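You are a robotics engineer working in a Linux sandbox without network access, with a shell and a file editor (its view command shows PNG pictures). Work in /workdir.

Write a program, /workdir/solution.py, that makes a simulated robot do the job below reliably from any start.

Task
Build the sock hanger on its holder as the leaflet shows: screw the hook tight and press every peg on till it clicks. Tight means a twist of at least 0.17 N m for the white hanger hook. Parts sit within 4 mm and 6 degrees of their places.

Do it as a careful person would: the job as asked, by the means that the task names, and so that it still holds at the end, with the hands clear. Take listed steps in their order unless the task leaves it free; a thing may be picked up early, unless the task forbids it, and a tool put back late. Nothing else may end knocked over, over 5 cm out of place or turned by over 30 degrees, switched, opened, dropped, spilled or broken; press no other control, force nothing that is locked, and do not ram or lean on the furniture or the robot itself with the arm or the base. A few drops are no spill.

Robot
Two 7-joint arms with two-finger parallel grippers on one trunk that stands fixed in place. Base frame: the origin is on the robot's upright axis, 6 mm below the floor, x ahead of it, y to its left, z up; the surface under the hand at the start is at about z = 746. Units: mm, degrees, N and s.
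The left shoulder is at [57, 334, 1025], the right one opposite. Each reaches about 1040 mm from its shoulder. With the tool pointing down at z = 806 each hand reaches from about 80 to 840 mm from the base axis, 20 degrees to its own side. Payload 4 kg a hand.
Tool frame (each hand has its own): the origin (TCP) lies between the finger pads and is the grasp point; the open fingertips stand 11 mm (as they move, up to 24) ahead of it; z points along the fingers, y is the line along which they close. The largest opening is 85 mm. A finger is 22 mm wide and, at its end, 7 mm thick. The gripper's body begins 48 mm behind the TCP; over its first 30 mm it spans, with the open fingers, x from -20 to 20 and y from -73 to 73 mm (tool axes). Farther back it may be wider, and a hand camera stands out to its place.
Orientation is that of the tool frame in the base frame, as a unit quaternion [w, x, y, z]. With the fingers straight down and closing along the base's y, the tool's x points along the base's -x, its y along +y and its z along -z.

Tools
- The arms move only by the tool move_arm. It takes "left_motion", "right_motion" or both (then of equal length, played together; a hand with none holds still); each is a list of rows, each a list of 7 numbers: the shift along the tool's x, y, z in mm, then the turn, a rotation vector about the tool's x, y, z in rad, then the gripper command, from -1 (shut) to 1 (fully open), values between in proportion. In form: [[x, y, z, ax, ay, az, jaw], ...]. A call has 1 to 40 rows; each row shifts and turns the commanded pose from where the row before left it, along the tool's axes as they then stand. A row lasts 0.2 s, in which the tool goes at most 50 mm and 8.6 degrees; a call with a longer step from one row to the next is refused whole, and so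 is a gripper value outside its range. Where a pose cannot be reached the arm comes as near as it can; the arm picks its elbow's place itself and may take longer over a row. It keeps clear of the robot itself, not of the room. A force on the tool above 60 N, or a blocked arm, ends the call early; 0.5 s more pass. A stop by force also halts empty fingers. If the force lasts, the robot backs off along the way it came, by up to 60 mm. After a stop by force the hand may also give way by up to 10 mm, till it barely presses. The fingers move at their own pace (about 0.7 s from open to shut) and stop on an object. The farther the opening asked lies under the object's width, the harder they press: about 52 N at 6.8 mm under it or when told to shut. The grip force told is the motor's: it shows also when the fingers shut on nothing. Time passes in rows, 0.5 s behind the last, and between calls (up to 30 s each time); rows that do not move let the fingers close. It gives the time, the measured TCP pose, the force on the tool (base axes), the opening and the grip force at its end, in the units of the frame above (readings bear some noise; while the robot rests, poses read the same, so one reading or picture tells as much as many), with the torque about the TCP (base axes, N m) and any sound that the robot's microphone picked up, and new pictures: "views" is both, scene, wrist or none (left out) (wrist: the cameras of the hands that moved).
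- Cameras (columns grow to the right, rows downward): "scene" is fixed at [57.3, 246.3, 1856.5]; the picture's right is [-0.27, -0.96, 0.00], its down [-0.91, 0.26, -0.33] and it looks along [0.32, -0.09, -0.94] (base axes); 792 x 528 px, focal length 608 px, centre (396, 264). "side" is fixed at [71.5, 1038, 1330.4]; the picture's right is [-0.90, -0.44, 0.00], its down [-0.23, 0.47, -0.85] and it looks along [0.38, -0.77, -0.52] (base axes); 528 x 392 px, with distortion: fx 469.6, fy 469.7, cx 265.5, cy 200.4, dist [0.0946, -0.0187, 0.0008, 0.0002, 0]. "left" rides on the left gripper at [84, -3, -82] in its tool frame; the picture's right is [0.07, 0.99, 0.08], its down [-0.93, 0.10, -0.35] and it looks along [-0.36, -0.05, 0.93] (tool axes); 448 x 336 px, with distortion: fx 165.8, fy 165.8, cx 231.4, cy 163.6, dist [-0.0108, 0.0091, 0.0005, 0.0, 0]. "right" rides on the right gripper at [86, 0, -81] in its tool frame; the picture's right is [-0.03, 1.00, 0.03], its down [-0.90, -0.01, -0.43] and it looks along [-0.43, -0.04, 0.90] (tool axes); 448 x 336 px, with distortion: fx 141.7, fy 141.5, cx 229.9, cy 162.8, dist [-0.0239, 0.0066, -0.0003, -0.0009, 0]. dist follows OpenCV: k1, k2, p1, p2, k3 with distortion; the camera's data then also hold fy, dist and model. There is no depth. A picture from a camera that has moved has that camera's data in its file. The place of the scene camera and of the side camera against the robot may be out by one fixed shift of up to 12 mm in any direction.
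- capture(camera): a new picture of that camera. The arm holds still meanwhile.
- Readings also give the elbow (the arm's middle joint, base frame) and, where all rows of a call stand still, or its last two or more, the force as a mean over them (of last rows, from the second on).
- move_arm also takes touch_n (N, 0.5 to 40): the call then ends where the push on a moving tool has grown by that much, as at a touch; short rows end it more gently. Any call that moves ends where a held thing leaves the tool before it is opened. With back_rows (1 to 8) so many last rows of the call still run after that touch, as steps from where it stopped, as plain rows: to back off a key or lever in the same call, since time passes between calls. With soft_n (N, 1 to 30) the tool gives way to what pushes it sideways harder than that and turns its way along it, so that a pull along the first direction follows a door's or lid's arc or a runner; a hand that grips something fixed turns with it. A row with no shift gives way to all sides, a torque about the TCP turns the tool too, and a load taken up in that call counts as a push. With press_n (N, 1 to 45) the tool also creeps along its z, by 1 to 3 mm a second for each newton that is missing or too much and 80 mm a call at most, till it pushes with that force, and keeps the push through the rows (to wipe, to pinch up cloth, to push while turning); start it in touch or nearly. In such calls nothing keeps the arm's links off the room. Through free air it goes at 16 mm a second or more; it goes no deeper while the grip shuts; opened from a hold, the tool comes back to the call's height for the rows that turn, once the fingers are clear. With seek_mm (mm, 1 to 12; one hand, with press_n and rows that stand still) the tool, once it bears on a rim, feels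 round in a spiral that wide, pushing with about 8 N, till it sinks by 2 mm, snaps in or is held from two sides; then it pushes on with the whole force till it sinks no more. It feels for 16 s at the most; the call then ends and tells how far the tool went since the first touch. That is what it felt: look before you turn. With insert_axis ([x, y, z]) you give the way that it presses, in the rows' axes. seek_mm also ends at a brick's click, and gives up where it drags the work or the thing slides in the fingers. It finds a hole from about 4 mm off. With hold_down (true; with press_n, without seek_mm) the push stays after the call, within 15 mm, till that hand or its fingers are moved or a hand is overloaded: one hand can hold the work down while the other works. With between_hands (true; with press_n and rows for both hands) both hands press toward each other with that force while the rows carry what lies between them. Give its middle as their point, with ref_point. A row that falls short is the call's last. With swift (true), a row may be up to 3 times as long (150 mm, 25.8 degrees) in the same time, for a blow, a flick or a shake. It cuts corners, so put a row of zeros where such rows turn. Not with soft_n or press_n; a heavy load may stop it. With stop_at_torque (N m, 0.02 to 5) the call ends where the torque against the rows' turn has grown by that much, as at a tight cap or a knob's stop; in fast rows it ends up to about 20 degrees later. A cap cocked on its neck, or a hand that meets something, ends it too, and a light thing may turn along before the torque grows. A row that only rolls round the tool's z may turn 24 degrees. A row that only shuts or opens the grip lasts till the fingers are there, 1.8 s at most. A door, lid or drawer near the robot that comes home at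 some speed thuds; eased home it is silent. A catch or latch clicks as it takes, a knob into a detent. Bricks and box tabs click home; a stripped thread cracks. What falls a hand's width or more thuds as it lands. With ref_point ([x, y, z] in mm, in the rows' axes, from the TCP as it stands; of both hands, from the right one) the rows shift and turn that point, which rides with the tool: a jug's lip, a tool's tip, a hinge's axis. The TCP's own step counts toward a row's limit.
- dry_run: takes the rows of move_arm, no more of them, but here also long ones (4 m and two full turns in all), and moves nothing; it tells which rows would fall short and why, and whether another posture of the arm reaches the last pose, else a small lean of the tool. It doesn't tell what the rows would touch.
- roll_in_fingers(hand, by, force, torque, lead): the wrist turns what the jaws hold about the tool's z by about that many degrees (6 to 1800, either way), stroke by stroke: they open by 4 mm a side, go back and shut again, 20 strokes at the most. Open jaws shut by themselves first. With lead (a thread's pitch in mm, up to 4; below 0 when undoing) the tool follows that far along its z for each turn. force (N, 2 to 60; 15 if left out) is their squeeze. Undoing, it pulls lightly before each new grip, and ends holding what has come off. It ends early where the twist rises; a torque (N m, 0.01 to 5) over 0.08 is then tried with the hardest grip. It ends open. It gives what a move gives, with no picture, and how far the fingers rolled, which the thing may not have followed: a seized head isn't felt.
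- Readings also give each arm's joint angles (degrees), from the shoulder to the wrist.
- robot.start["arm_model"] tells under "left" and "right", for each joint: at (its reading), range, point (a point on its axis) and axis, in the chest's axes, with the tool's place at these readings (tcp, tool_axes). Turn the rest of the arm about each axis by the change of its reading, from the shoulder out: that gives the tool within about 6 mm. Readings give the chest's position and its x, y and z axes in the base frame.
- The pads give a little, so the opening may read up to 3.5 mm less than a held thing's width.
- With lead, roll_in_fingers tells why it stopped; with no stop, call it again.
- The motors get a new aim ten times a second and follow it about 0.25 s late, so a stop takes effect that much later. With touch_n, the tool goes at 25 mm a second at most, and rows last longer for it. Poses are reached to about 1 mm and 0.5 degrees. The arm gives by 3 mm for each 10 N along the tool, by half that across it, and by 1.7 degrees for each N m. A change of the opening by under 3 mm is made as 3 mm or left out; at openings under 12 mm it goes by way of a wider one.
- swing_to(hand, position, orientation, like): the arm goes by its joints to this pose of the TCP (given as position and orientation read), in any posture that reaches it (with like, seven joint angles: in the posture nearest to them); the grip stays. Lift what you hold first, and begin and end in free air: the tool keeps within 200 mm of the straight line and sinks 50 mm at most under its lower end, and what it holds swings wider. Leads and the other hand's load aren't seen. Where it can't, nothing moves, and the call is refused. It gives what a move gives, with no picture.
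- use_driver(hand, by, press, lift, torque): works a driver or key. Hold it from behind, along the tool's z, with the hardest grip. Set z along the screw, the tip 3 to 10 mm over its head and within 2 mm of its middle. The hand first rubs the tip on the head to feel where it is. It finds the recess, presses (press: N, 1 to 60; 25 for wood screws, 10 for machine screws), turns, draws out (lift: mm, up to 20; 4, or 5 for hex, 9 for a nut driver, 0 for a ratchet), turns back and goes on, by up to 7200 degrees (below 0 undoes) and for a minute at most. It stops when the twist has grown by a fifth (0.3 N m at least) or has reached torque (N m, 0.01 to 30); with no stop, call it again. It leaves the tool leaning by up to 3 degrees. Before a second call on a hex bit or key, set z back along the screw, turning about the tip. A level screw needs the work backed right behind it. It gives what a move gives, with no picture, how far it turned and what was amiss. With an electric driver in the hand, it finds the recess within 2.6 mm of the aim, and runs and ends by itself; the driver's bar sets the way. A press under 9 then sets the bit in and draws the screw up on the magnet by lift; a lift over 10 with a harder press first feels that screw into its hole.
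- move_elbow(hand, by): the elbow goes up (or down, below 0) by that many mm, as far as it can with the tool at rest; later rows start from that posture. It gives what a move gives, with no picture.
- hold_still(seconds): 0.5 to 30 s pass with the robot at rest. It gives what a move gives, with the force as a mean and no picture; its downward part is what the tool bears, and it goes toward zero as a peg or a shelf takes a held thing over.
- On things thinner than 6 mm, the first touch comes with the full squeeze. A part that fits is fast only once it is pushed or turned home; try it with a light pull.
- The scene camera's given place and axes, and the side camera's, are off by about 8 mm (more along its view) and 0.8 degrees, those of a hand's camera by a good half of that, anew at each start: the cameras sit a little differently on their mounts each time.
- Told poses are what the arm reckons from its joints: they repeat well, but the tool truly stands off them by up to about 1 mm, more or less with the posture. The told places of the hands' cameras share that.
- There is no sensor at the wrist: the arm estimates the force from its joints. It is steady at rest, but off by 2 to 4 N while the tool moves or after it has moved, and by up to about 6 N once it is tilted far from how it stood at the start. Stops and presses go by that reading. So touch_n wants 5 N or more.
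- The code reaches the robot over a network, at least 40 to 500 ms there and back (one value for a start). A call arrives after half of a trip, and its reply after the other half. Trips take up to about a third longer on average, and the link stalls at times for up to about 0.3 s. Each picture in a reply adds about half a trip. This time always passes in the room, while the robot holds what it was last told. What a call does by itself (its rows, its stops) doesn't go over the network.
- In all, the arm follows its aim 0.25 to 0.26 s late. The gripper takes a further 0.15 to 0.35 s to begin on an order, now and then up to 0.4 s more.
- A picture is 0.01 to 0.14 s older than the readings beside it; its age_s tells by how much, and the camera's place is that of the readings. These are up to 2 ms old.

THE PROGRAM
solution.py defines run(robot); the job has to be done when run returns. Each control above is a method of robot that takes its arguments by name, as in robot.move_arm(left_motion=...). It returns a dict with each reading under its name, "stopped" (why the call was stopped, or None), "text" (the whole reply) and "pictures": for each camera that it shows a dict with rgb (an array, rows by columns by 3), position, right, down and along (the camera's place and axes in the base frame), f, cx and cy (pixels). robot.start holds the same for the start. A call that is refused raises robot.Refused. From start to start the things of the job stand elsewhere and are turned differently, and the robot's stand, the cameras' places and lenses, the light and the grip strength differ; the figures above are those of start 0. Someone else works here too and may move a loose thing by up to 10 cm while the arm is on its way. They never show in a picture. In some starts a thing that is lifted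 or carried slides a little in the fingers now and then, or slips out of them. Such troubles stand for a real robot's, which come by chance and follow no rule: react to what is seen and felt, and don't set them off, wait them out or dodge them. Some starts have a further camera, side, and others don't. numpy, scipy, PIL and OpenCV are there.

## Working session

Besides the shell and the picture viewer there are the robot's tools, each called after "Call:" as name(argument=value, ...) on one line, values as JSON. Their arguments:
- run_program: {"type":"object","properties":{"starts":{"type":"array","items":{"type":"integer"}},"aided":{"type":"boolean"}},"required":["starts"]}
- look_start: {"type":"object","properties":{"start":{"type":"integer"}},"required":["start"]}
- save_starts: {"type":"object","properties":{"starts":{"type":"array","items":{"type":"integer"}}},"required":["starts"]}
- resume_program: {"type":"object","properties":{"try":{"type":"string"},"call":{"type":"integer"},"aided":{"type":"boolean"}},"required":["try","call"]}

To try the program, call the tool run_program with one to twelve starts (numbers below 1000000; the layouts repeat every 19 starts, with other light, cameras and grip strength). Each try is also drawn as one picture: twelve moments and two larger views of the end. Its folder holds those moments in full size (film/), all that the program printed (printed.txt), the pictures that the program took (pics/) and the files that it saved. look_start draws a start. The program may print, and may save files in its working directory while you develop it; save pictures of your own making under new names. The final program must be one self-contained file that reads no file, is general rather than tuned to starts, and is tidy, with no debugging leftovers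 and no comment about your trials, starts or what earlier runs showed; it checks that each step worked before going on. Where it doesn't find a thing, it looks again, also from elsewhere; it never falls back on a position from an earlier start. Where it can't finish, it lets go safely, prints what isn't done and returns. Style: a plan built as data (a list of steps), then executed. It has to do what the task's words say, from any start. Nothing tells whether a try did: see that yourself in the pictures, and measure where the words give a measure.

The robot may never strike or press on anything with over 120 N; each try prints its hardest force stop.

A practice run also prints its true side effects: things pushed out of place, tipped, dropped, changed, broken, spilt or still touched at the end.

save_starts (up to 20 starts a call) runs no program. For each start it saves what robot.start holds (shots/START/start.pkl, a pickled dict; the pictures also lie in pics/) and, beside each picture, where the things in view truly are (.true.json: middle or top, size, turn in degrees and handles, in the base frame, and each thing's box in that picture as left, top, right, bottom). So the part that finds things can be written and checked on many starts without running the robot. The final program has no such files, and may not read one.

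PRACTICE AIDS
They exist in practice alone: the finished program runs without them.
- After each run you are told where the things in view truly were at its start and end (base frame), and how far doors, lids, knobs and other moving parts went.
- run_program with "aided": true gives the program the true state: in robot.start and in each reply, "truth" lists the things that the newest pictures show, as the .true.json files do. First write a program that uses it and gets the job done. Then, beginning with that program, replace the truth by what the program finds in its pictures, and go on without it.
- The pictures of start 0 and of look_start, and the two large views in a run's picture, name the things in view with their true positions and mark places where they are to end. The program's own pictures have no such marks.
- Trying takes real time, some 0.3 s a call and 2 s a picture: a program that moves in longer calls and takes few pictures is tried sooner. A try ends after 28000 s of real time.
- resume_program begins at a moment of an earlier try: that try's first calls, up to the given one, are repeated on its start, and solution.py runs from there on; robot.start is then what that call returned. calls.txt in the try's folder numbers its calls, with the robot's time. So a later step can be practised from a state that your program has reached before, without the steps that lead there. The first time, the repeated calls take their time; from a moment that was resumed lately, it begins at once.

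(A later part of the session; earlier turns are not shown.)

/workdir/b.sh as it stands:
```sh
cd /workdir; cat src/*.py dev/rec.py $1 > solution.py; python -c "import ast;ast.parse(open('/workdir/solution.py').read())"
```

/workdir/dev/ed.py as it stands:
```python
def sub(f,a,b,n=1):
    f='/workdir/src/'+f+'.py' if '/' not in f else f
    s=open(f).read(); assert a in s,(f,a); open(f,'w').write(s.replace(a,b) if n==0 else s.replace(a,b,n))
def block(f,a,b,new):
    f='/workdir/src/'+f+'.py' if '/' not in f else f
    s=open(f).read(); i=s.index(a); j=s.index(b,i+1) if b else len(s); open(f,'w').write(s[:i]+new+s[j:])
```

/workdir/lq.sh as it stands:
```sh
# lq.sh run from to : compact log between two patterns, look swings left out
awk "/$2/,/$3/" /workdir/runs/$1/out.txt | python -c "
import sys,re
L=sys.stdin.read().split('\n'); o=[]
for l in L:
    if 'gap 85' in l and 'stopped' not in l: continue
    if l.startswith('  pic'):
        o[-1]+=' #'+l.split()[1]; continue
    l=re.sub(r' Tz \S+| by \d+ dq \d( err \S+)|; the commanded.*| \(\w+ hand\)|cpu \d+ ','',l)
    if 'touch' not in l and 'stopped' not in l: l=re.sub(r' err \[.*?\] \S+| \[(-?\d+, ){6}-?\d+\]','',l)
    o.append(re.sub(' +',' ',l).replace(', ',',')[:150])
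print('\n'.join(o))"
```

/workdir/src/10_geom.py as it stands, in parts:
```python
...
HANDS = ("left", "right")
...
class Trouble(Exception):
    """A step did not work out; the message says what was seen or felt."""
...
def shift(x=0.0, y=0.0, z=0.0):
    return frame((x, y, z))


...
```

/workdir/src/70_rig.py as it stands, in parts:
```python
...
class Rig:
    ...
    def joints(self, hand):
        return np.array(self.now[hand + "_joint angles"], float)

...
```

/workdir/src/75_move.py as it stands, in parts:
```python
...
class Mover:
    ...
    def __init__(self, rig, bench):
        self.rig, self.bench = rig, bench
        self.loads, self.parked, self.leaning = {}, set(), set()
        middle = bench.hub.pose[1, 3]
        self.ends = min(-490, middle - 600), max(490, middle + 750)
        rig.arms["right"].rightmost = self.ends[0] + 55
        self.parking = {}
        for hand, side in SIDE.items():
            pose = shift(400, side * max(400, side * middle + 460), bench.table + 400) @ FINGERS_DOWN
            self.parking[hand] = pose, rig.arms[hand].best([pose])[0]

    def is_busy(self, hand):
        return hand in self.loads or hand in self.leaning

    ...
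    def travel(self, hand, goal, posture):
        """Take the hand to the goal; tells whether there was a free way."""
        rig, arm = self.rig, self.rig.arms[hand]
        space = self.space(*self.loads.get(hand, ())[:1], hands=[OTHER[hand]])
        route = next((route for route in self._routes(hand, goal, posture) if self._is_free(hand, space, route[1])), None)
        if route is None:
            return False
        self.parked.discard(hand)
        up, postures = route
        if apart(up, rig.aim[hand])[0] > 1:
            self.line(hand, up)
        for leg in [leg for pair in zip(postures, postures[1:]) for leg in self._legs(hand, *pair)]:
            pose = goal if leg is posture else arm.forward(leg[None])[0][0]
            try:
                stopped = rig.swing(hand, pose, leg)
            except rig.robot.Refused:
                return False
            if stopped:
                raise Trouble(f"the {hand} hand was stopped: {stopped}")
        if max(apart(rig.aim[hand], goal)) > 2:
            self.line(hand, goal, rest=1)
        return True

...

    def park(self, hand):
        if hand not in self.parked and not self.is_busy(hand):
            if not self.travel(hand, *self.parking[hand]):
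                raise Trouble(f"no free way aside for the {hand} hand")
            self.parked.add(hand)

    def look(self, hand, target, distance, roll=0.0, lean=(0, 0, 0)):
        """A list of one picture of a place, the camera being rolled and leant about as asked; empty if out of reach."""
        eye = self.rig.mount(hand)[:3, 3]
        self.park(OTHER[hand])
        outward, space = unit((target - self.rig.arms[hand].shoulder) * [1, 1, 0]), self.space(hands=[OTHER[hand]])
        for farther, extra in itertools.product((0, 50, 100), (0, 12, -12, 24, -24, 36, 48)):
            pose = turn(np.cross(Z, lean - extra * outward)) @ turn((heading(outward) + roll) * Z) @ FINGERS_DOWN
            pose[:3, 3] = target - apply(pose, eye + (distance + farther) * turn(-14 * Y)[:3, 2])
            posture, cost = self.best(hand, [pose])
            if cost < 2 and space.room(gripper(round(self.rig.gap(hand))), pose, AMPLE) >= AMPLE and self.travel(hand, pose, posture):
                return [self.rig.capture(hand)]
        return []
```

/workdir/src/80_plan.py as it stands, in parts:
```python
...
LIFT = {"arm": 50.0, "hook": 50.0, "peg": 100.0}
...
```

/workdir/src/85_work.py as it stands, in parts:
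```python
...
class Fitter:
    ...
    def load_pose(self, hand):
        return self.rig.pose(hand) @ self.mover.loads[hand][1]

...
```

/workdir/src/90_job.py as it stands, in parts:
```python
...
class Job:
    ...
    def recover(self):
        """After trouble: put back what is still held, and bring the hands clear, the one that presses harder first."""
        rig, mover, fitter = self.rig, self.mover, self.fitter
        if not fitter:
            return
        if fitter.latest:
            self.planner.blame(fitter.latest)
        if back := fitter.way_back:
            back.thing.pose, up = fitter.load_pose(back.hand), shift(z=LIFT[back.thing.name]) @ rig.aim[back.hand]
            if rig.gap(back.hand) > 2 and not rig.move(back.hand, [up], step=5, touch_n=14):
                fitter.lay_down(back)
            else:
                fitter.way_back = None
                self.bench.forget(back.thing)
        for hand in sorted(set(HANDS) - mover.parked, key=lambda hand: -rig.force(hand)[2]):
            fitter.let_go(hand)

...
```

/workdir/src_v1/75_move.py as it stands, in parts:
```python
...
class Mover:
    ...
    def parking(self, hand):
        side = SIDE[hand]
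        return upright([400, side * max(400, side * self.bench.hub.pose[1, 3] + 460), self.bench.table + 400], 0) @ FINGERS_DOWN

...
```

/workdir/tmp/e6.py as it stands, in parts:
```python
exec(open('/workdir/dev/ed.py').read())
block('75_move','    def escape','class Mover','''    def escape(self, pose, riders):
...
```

```bash
cd /workdir && grep -n -A22 'pic 187' runs/031_start46/out.txt | cut -c1-150; sh lq.sh 031_start46 'STEP fit arm 4 1' 'STEP fit arm 5 0' | grep -E 'search|choose|lower|confirm' | cut -c1-150;  sh lq.sh 031_start46 'STEP press on inner peg 1 1' 'STEP press on inner peg 3 2' | grep -E 'search|choose|lower|confirm|STEP|sight_load' | cut -c1-150
```

```text
1198:  pic 187 sight_load
1199-  3262 move l [ 400  514 1146] err [0.1, -0.2, -0.1] 0.0 F[0.1, 0.3, 0.7] Tz -0.04 gap 85.0 
1200-  3262-3267 swing l [ 319  174 1007] by 88 dq 4 err 0.1 gap 85.0 [-59, -11, -38, 140, -60, 63, 117] 
1201-  pic 188 look
1202-  3267-3272 swing l [233 170 976] by 83 dq 1 err 0.5 gap 85.0 [-8, -11, -31, 130, -18, 56, 34] 
1203-  3272-3277 swing l [ 268   67 1073] by 82 dq 2 err 0.6 gap 85.0 [40, -13, -27, 120, 23, 51, -49] 
1204-  3278 move l [ 268   67 1038] err [-0.9, -0.1, -0.3] 0.3 F[-1.1, -0.1, 1.1] Tz 0.17 gap 85.0 
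1205-  pic 189 look
1206- > sight_load ? AttributeError("'NoneType' object has no attribute 'tool'")
1207-Could not press on inner peg 3 yet: no free way aside for the left hand
1208-  3284 move r [392  20 978] err [0.9, 1.0, -0.0] 0.3 F[2.2, 0.1, -0.4] Tz -0.26 gap 18.9 touch_n=14 
1209-Could not press on inner peg 3 yet: no free way aside for the left hand
1210-  3288 move r [ 393   21 1078] err [-0.9, -0.2, 1.2] 0.1 F[0.7, -0.4, -0.2] Tz -0.16 gap 18.9 touch_n=14 
1211-Could not press on inner peg 3 yet: no free way aside for the left hand
1212-  3292 move r [ 392   21 1180] err [0.1, 0.3, -24.3] 0.0 F[2.1, 0.8, -0.6] Tz -0.19 gap 18.9 touch_n=14 
1213-Could not press on inner peg 3 yet: no free way aside for the left hand
1214-  3297 move r [ 392   21 1255] err [-8.7, -11.5, -45.2] 7.1 F[0.2, 0.9, 0.5] Tz -0.03 gap 18.9 touch_n=14 
1215-Could not press on inner peg 3 yet: no free way aside for the left hand
1216-  3299 move r [ 383   10 1310] err [-2.9, -3.1, -83.8] 2.0 F[0.9, -0.5, -0.7] Tz -0.12 gap 18.9 touch_n=14 
1217-Could not press on inner peg 3 yet: no free way aside for the left hand
1218-  3300 move r [ 380    7 1326] err [-0.3, -0.4, -98.9] 0.5 F[0.4, 0.4, -0.5] Tz -0.31 gap 18.9 touch_n=14 
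1219-Could not press on inner peg 3 yet: no free way aside for the left hand
1220-  3301 move r [ 380    6 1327] err [-1.4, -0.1, -98.3] 0.5 F[0.2, 1.4, 0.0] Tz -0.25 gap 18.9 touch_n=14 
 > search_round [379.1,112.1,829.9] [] arm true[-19.0,-0.9,-4.7] -171 t116 False
 > choose left at [444.9,166.8,793.7] to [539.4,335.5,855.2] holder tilt 20 w 17
 > lower False [3.0,2.4,-1.0,0.3,0.1,-0.1]
 > search_round [536.5,302.4,797.5] [] arm true[1.0,-0.7,-0.1] -0 t90 False
 > choose left at [556.6,356.1,745.8] to [553.7,240.2,748.7] holder tilt 50 w 17
 > lower False [1.1,-3.5,-0.5,-0.2,-0.1,0.4]
 > search_round [535.8,302.5,746.0] [] arm true[-0.1,0.2,0.8] -0 t90 False
 > choose left at [535.2,302.8,744.8] to [295.5,-128.5,969.6] holder tilt 90 w 17
 > choose right at [350.4,-159.9,978.9] to [485.9,65.9,828.5] hub tilt 0 w 7
 > confirm true[-0.3,-0.1,0.1] 0 t0 [0.0,-0.2,-0.1,0.8,-0.0,0.0] q0.97 [-0.1,-0.1,0.0,0.3,-0.0,-0.4] q0.65
 > lower True [0.5,-0.3,-1.8,0.1,-0.4,0.2]
STEP press on inner peg 1 1 call 678
 > search_round [457.8,24.8,829.9] [] peg true[-3.2,0.3,-1.2] 10 t85 False
 > choose left at [432.5,-144.2,751.3] to [628.7,394.6,755.0] holder tilt 0 w 17
 > lower True [0.1,-0.1,0.0,0.1,0.1,0.1]
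 > search_round [627.6,436.3,751.0] [] peg true[-0.7,-0.7,-0.3] 0 t85 False
 > choose left at [627.4,436.7,748.7] to [597.0,464.8,754.4] holder tilt 0 w 17
 > lower True [-1.9,-0.6,0.3,0.4,0.1,-0.0]
 > search_round [627.0,436.3,749.0] [] peg true[-0.5,0.4,0.2] -5 t85 False
 > choose left at [628.0,435.5,748.5] to [465.4,-157.4,1021.5] holder tilt 85 w 17
 > choose right at [470.4,-160.4,979.0] to [549.9,99.5,854.5] arm tilt 0 w 19
 > confirm true[1.4,-0.5,1.0] 2 t0 [-0.7,0.1,0.0,-0.3,-0.0,-2.8] q0.83
 > sight_load true[0.3,0.4,0.7] 2 t1 [0.2,0.0,0.0,0.0,1.3,-0.0] q0.66
 > lower True [0.6,0.0,-1.1,0.3,-0.2,0.1]
STEP press on inner peg 2 0 call 772
 > choose right at [358.5,-251.8,784.5] to [472.5,147.6,854.5] arm tilt 0 w 19
 > confirm true[0.9,0.2,0.6] 2 t0 [0.1,-0.8,-0.0,0.2,-0.0,-0.4] q0.83
STEP press on inner peg 2 1 call 786
 > search_round [477.6,147.3,829.9] [] peg true[-0.2,-2.8,-0.6] 1 t90 False
 > choose SHOVE
 > confirm true[0.8,0.2,0.7] 1 t0 [0.4,-0.3,-0.0,0.1,-0.0,0.3] q0.97
 > lower True [-0.0,0.3,0.7,-0.1,0.1,-0.1]
 > search_round [510.2,141.7,764.8] [('peg','pink',1)] peg true[0.2,-1.2,-0.4] 1 t90 False #157 #158 #159 #160
 > search_round [358.9,-201.6,785.0] [] peg true[0.3,0.0,0.9] -0 t0 False
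 > choose left at [545.7,149.3,763.2] to [604.5,471.0,758.4] holder tilt 20 w 21
 > lower True [-2.2,1.7,7.1,0.5,-0.5,-0.1]
 > search_round [625.2,443.2,755.5] [] peg true[-0.8,-1.7,0.5] -1 t90 False
 > choose left at [626.7,446.2,751.7] to [394.3,105.5,854.5] arm tilt 24 w 12
 > confirm true[-0.1,-1.7,0.7] -0 t90 [-0.1,-0.7,0.0,-0.0,-0.0,-0.0] q0.74
 > sight_load true[0.2,-1.6,0.4] -1 t3 [-0.4,0.2,-0.0,0.0,-0.4,0.0] q0.86
 > sight_load true[0.1,-0.8,0.7] -2 t2 [-0.2,0.0,-0.0,0.0,0.4,0.0] q0.75
 > lower True [0.1,-0.5,-0.2,0.1,0.1,0.1]
STEP press on inner peg 3 0 call 886
 > choose left at [359.0,-201.7,784.1] to [472.5,147.6,854.5] arm tilt 0 w 19
 > confirm true[1.0,-0.1,0.9] 0 t0 [-0.2,-0.7,0.0,0.0,-0.1,-0.5] q0.93
STEP press on inner peg 3 1 call 899 #171 #172 #173 #174
 > search_round [442.1,40.9,829.9] [] peg true[-0.8,0.3,0.2] -0 t100 False
 > choose right at [336.8,108.7,752.8] to [315.0,334.1,747.6] holder tilt 20 w 17
 > lower True [-2.1,0.1,0.9,-0.4,0.1,-0.1]
 > search_round [319.8,374.5,752.6] [] peg true[-0.5,-0.5,-0.3] -4 t85 False
 > choose left at [315.5,378.8,748.5] to [605.0,471.5,754.4] holder tilt 0 w 17
 > lower True [-2.1,-0.1,0.0,0.4,0.2,-0.1]
 > search_round [627.5,436.6,748.6] [] peg true[-0.6,0.2,-0.2] -5 t85 False
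 > choose left at [628.8,435.0,748.6] to [344.7,-0.0,1021.5] holder tilt 105 w 17
 > choose right at [349.4,-2.4,979.0] to [390.3,15.6,854.5] arm tilt 12 w 19
 > confirm true[1.7,0.1,1.1] 2 t1 [-1.2,0.7,0.0,0.5,-0.0,-0.1] q0.91
 > sight_load ? AttributeError("'NoneType' object has no attribute 'tool'")
```

```bash
cd /workdir && cat > tmp/e.py <<'EOF'
exec(open('dev/ed.py').read())
sub('75_move','''        self.loads, self.parked, self.leaning = {}, set(), set()
''','''        self.loads, self.parked, self.leaning, self.trails = {}, set(), set(), {hand: [] for hand in HANDS}
''')
sub('75_move','''        self.parked.discard(hand)
''','''        self.parked.discard(hand)
        self.trails[hand].append((rig.aim[hand], rig.joints(hand)))
''')
block('75_move','    def park(self','    def look(self','''    def park(self, hand):
        """Take a free hand aside; if there is no way from where it is, by the places it came from."""
        if hand not in self.parked and not self.is_busy(hand):
            trail = self.trails[hand][-4:]
            while not self.travel(hand, *self.parking[hand]):
                if not trail:
                    raise Trouble(f"no free way aside for the {hand} hand")
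                self.travel(hand, *trail.pop())
            self.parked.add(hand)

''')
sub('90_job','''            back.thing.pose, up = fitter.load_pose(back.hand), shift(z=LIFT[back.thing.name]) @ rig.aim[back.hand]
''','''            rise = np.clip(self.bench.table + 330 - rig.aim[back.hand][2, 3], 0, LIFT[back.thing.name])
            back.thing.pose, up = fitter.load_pose(back.hand), shift(z=rise) @ rig.aim[back.hand]
''')
EOF
python tmp/e.py; sh lq.sh 031_start46 'STEP set the hook on the hub 0' 'STEP screw' | grep -E 'search|choose|lower|confirm|STEP|sight|check|#' | cut -c1-170;  sh lq.sh 031_start46 'STEP fit arm 2 1' 'STEP fit arm 3' | grep -E 'search|choose|lower|confirm|STEP|sight|check|#' | cut -c1-170
```

```text
STEP set the hook on the hub 0 call 453
 > choose left at [627.5,436.3,770.5] to [470.7,57.5,857.3] hub tilt 72 w 8
 1430-1437 swing l [639 471 847] gap 19.1  #110
 > confirm true[12.1,20.1,0.4] -99 t106 [2.5,0.8,-0.0,-0.5,0.0,8.9] q0.27
STEP set the hook on the hub 1 call 458
 1441-1442 swing l [629 549 875] gap 84.8  #111
 1442-1448 swing l [522 469 875] gap 84.8  #112
 1455-1463 swing l [580 340 875] gap 84.8  #113
 1463-1466 swing l [657 353 893] gap 84.8  #114
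 > search_round [627.6,438.9,770.5] [] hook true[0.9,0.0,1.3] 180 t106 False
 > choose left at [607.1,440.8,758.5] to [350.0,0.0,1028.3] holder tilt 86 w 17
 1518-1528 swing l [ 360 12 1054] gap 26.0  #115 #116 #117
 > choose right at [349.4,-1.4,1080.1] to [470.7,57.5,857.3] hub tilt 0 w 8
 1574-1582 swing r [ 349 -2 1184] gap 18.9  #118
 > confirm true[0.6,-0.1,-0.1] -180 t0 [-0.1,0.0,0.1,-0.3,-0.1,0.1] q0.96
 1600 move r [471 58 983] F[-0.8,-0.2,-0.1] gap 8.0  #119
 > sight_load true[0.5,-0.1,0.1] -180 t1 [0.1,0.1,-0.0,-0.0,-0.1,0.0] q0.82
 > sight [0.3,0.1,-0.3] q1.00
 > lower True [-0.5,0.4,-1.3,0.1,0.1,0.1]
 1608 move r [ 472 58 1012] F[0.7,1.9,0.9] gap 18.9  #120
 > check true[0.1,0.7,-0.1] -179 t0 [0.3,-0.4,0.5,0.0,0.1,-0.6] q0.86
STEP screw the hook tight 0 call 506
STEP fit arm 2 1 call 121
 359-371 swing l [475 167 935] gap 84.8  #38
 371-375 swing l [364 176 953] gap 84.8  #39
 382-388 swing l [289 58 935] gap 84.8  #40
 388-392 swing l [400 -18 935] gap 84.8  #41
 > search_round [394.2,91.9,829.9] [('arm','teal',1)] arm true[-0.1,0.1,-0.8] 0 t0 True
 396-401 swing l [ 408 290 1007] gap 84.8  #42
 401-404 swing l [ 618 290 1007] gap 84.8  #43
 404-406 swing l [ 618 489 1007] gap 84.8  #44
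 406-410 swing l [ 407 488 1007] gap 84.8  #45
 > choose left at [604.6,83.5,750.3] to [455.5,49.2,828.5] hub tilt 0 w 7
 415-418 swing l [622 100 813] gap 18.9  #46
 > confirm true[-5.8,-1.7,2.8] 175 t93 [0.3,-0.6,0.0,-0.2,0.0,0.1] q0.09 [7.3,3.4,-0.1,-0.1,-0.1,0.4] q0.16
STEP fit arm 2 2 call 144
 422-434 swing l [658 163 874] gap 84.8  #47
 434-438 swing l [589 200 855] gap 84.8  #48
 449 move l [545 67 887] F[-0.6,-0.2,0.5] gap 84.8  #49
 451-456 swing l [538 -19 901] gap 84.8  #50
 > search_round [607.0,91.2,750.2] [] arm true[-0.4,1.3,0.2] 0 t93 False
 > choose left at [603.7,86.0,754.3] to [404.5,-31.5,969.6] holder tilt 90 w 21
 516 move l [330 33 975] F[-1.0,-0.6,0.7] gap 13.2  #51 #52 #53
 > choose right at [349.2,-0.1,978.8] to [471.0,74.9,828.5] hub tilt 0 w 7
 585 move r [ 369 -13 1041] F[0.8,0.5,1.4] gap 18.9  #54
 > confirm true[-0.3,0.3,0.1] -0 t5 [0.6,-0.3,0.0,-0.7,-0.1,1.3] q0.90 [-0.0,0.3,0.0,-0.7,-0.0,-0.1] q0.69
 608 move r [472 114 886] F[-0.1,1.8,1.0] gap 8.0  #55
 > sight_load true[-0.5,-0.7,0.3] -0 t1 [0.7,-0.3,0.0,0.0,-1.0,-0.2] q0.95
 > sight [0.2,0.0,0.2] q0.99
 > lower True [0.1,0.4,-0.6,0.1,0.0,-0.4]
 618 move r [472 115 900] F[0.5,0.1,0.1] gap 18.9  #56
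 > check true[0.2,0.3,-0.8] 0 t0 [-0.2,-0.1,-0.1,-0.2,0.1,0.0] q0.88
STEP fit arm 3 0 call 198
```

```bash
cd /workdir; sh b.sh
```

```text
(no output)
```

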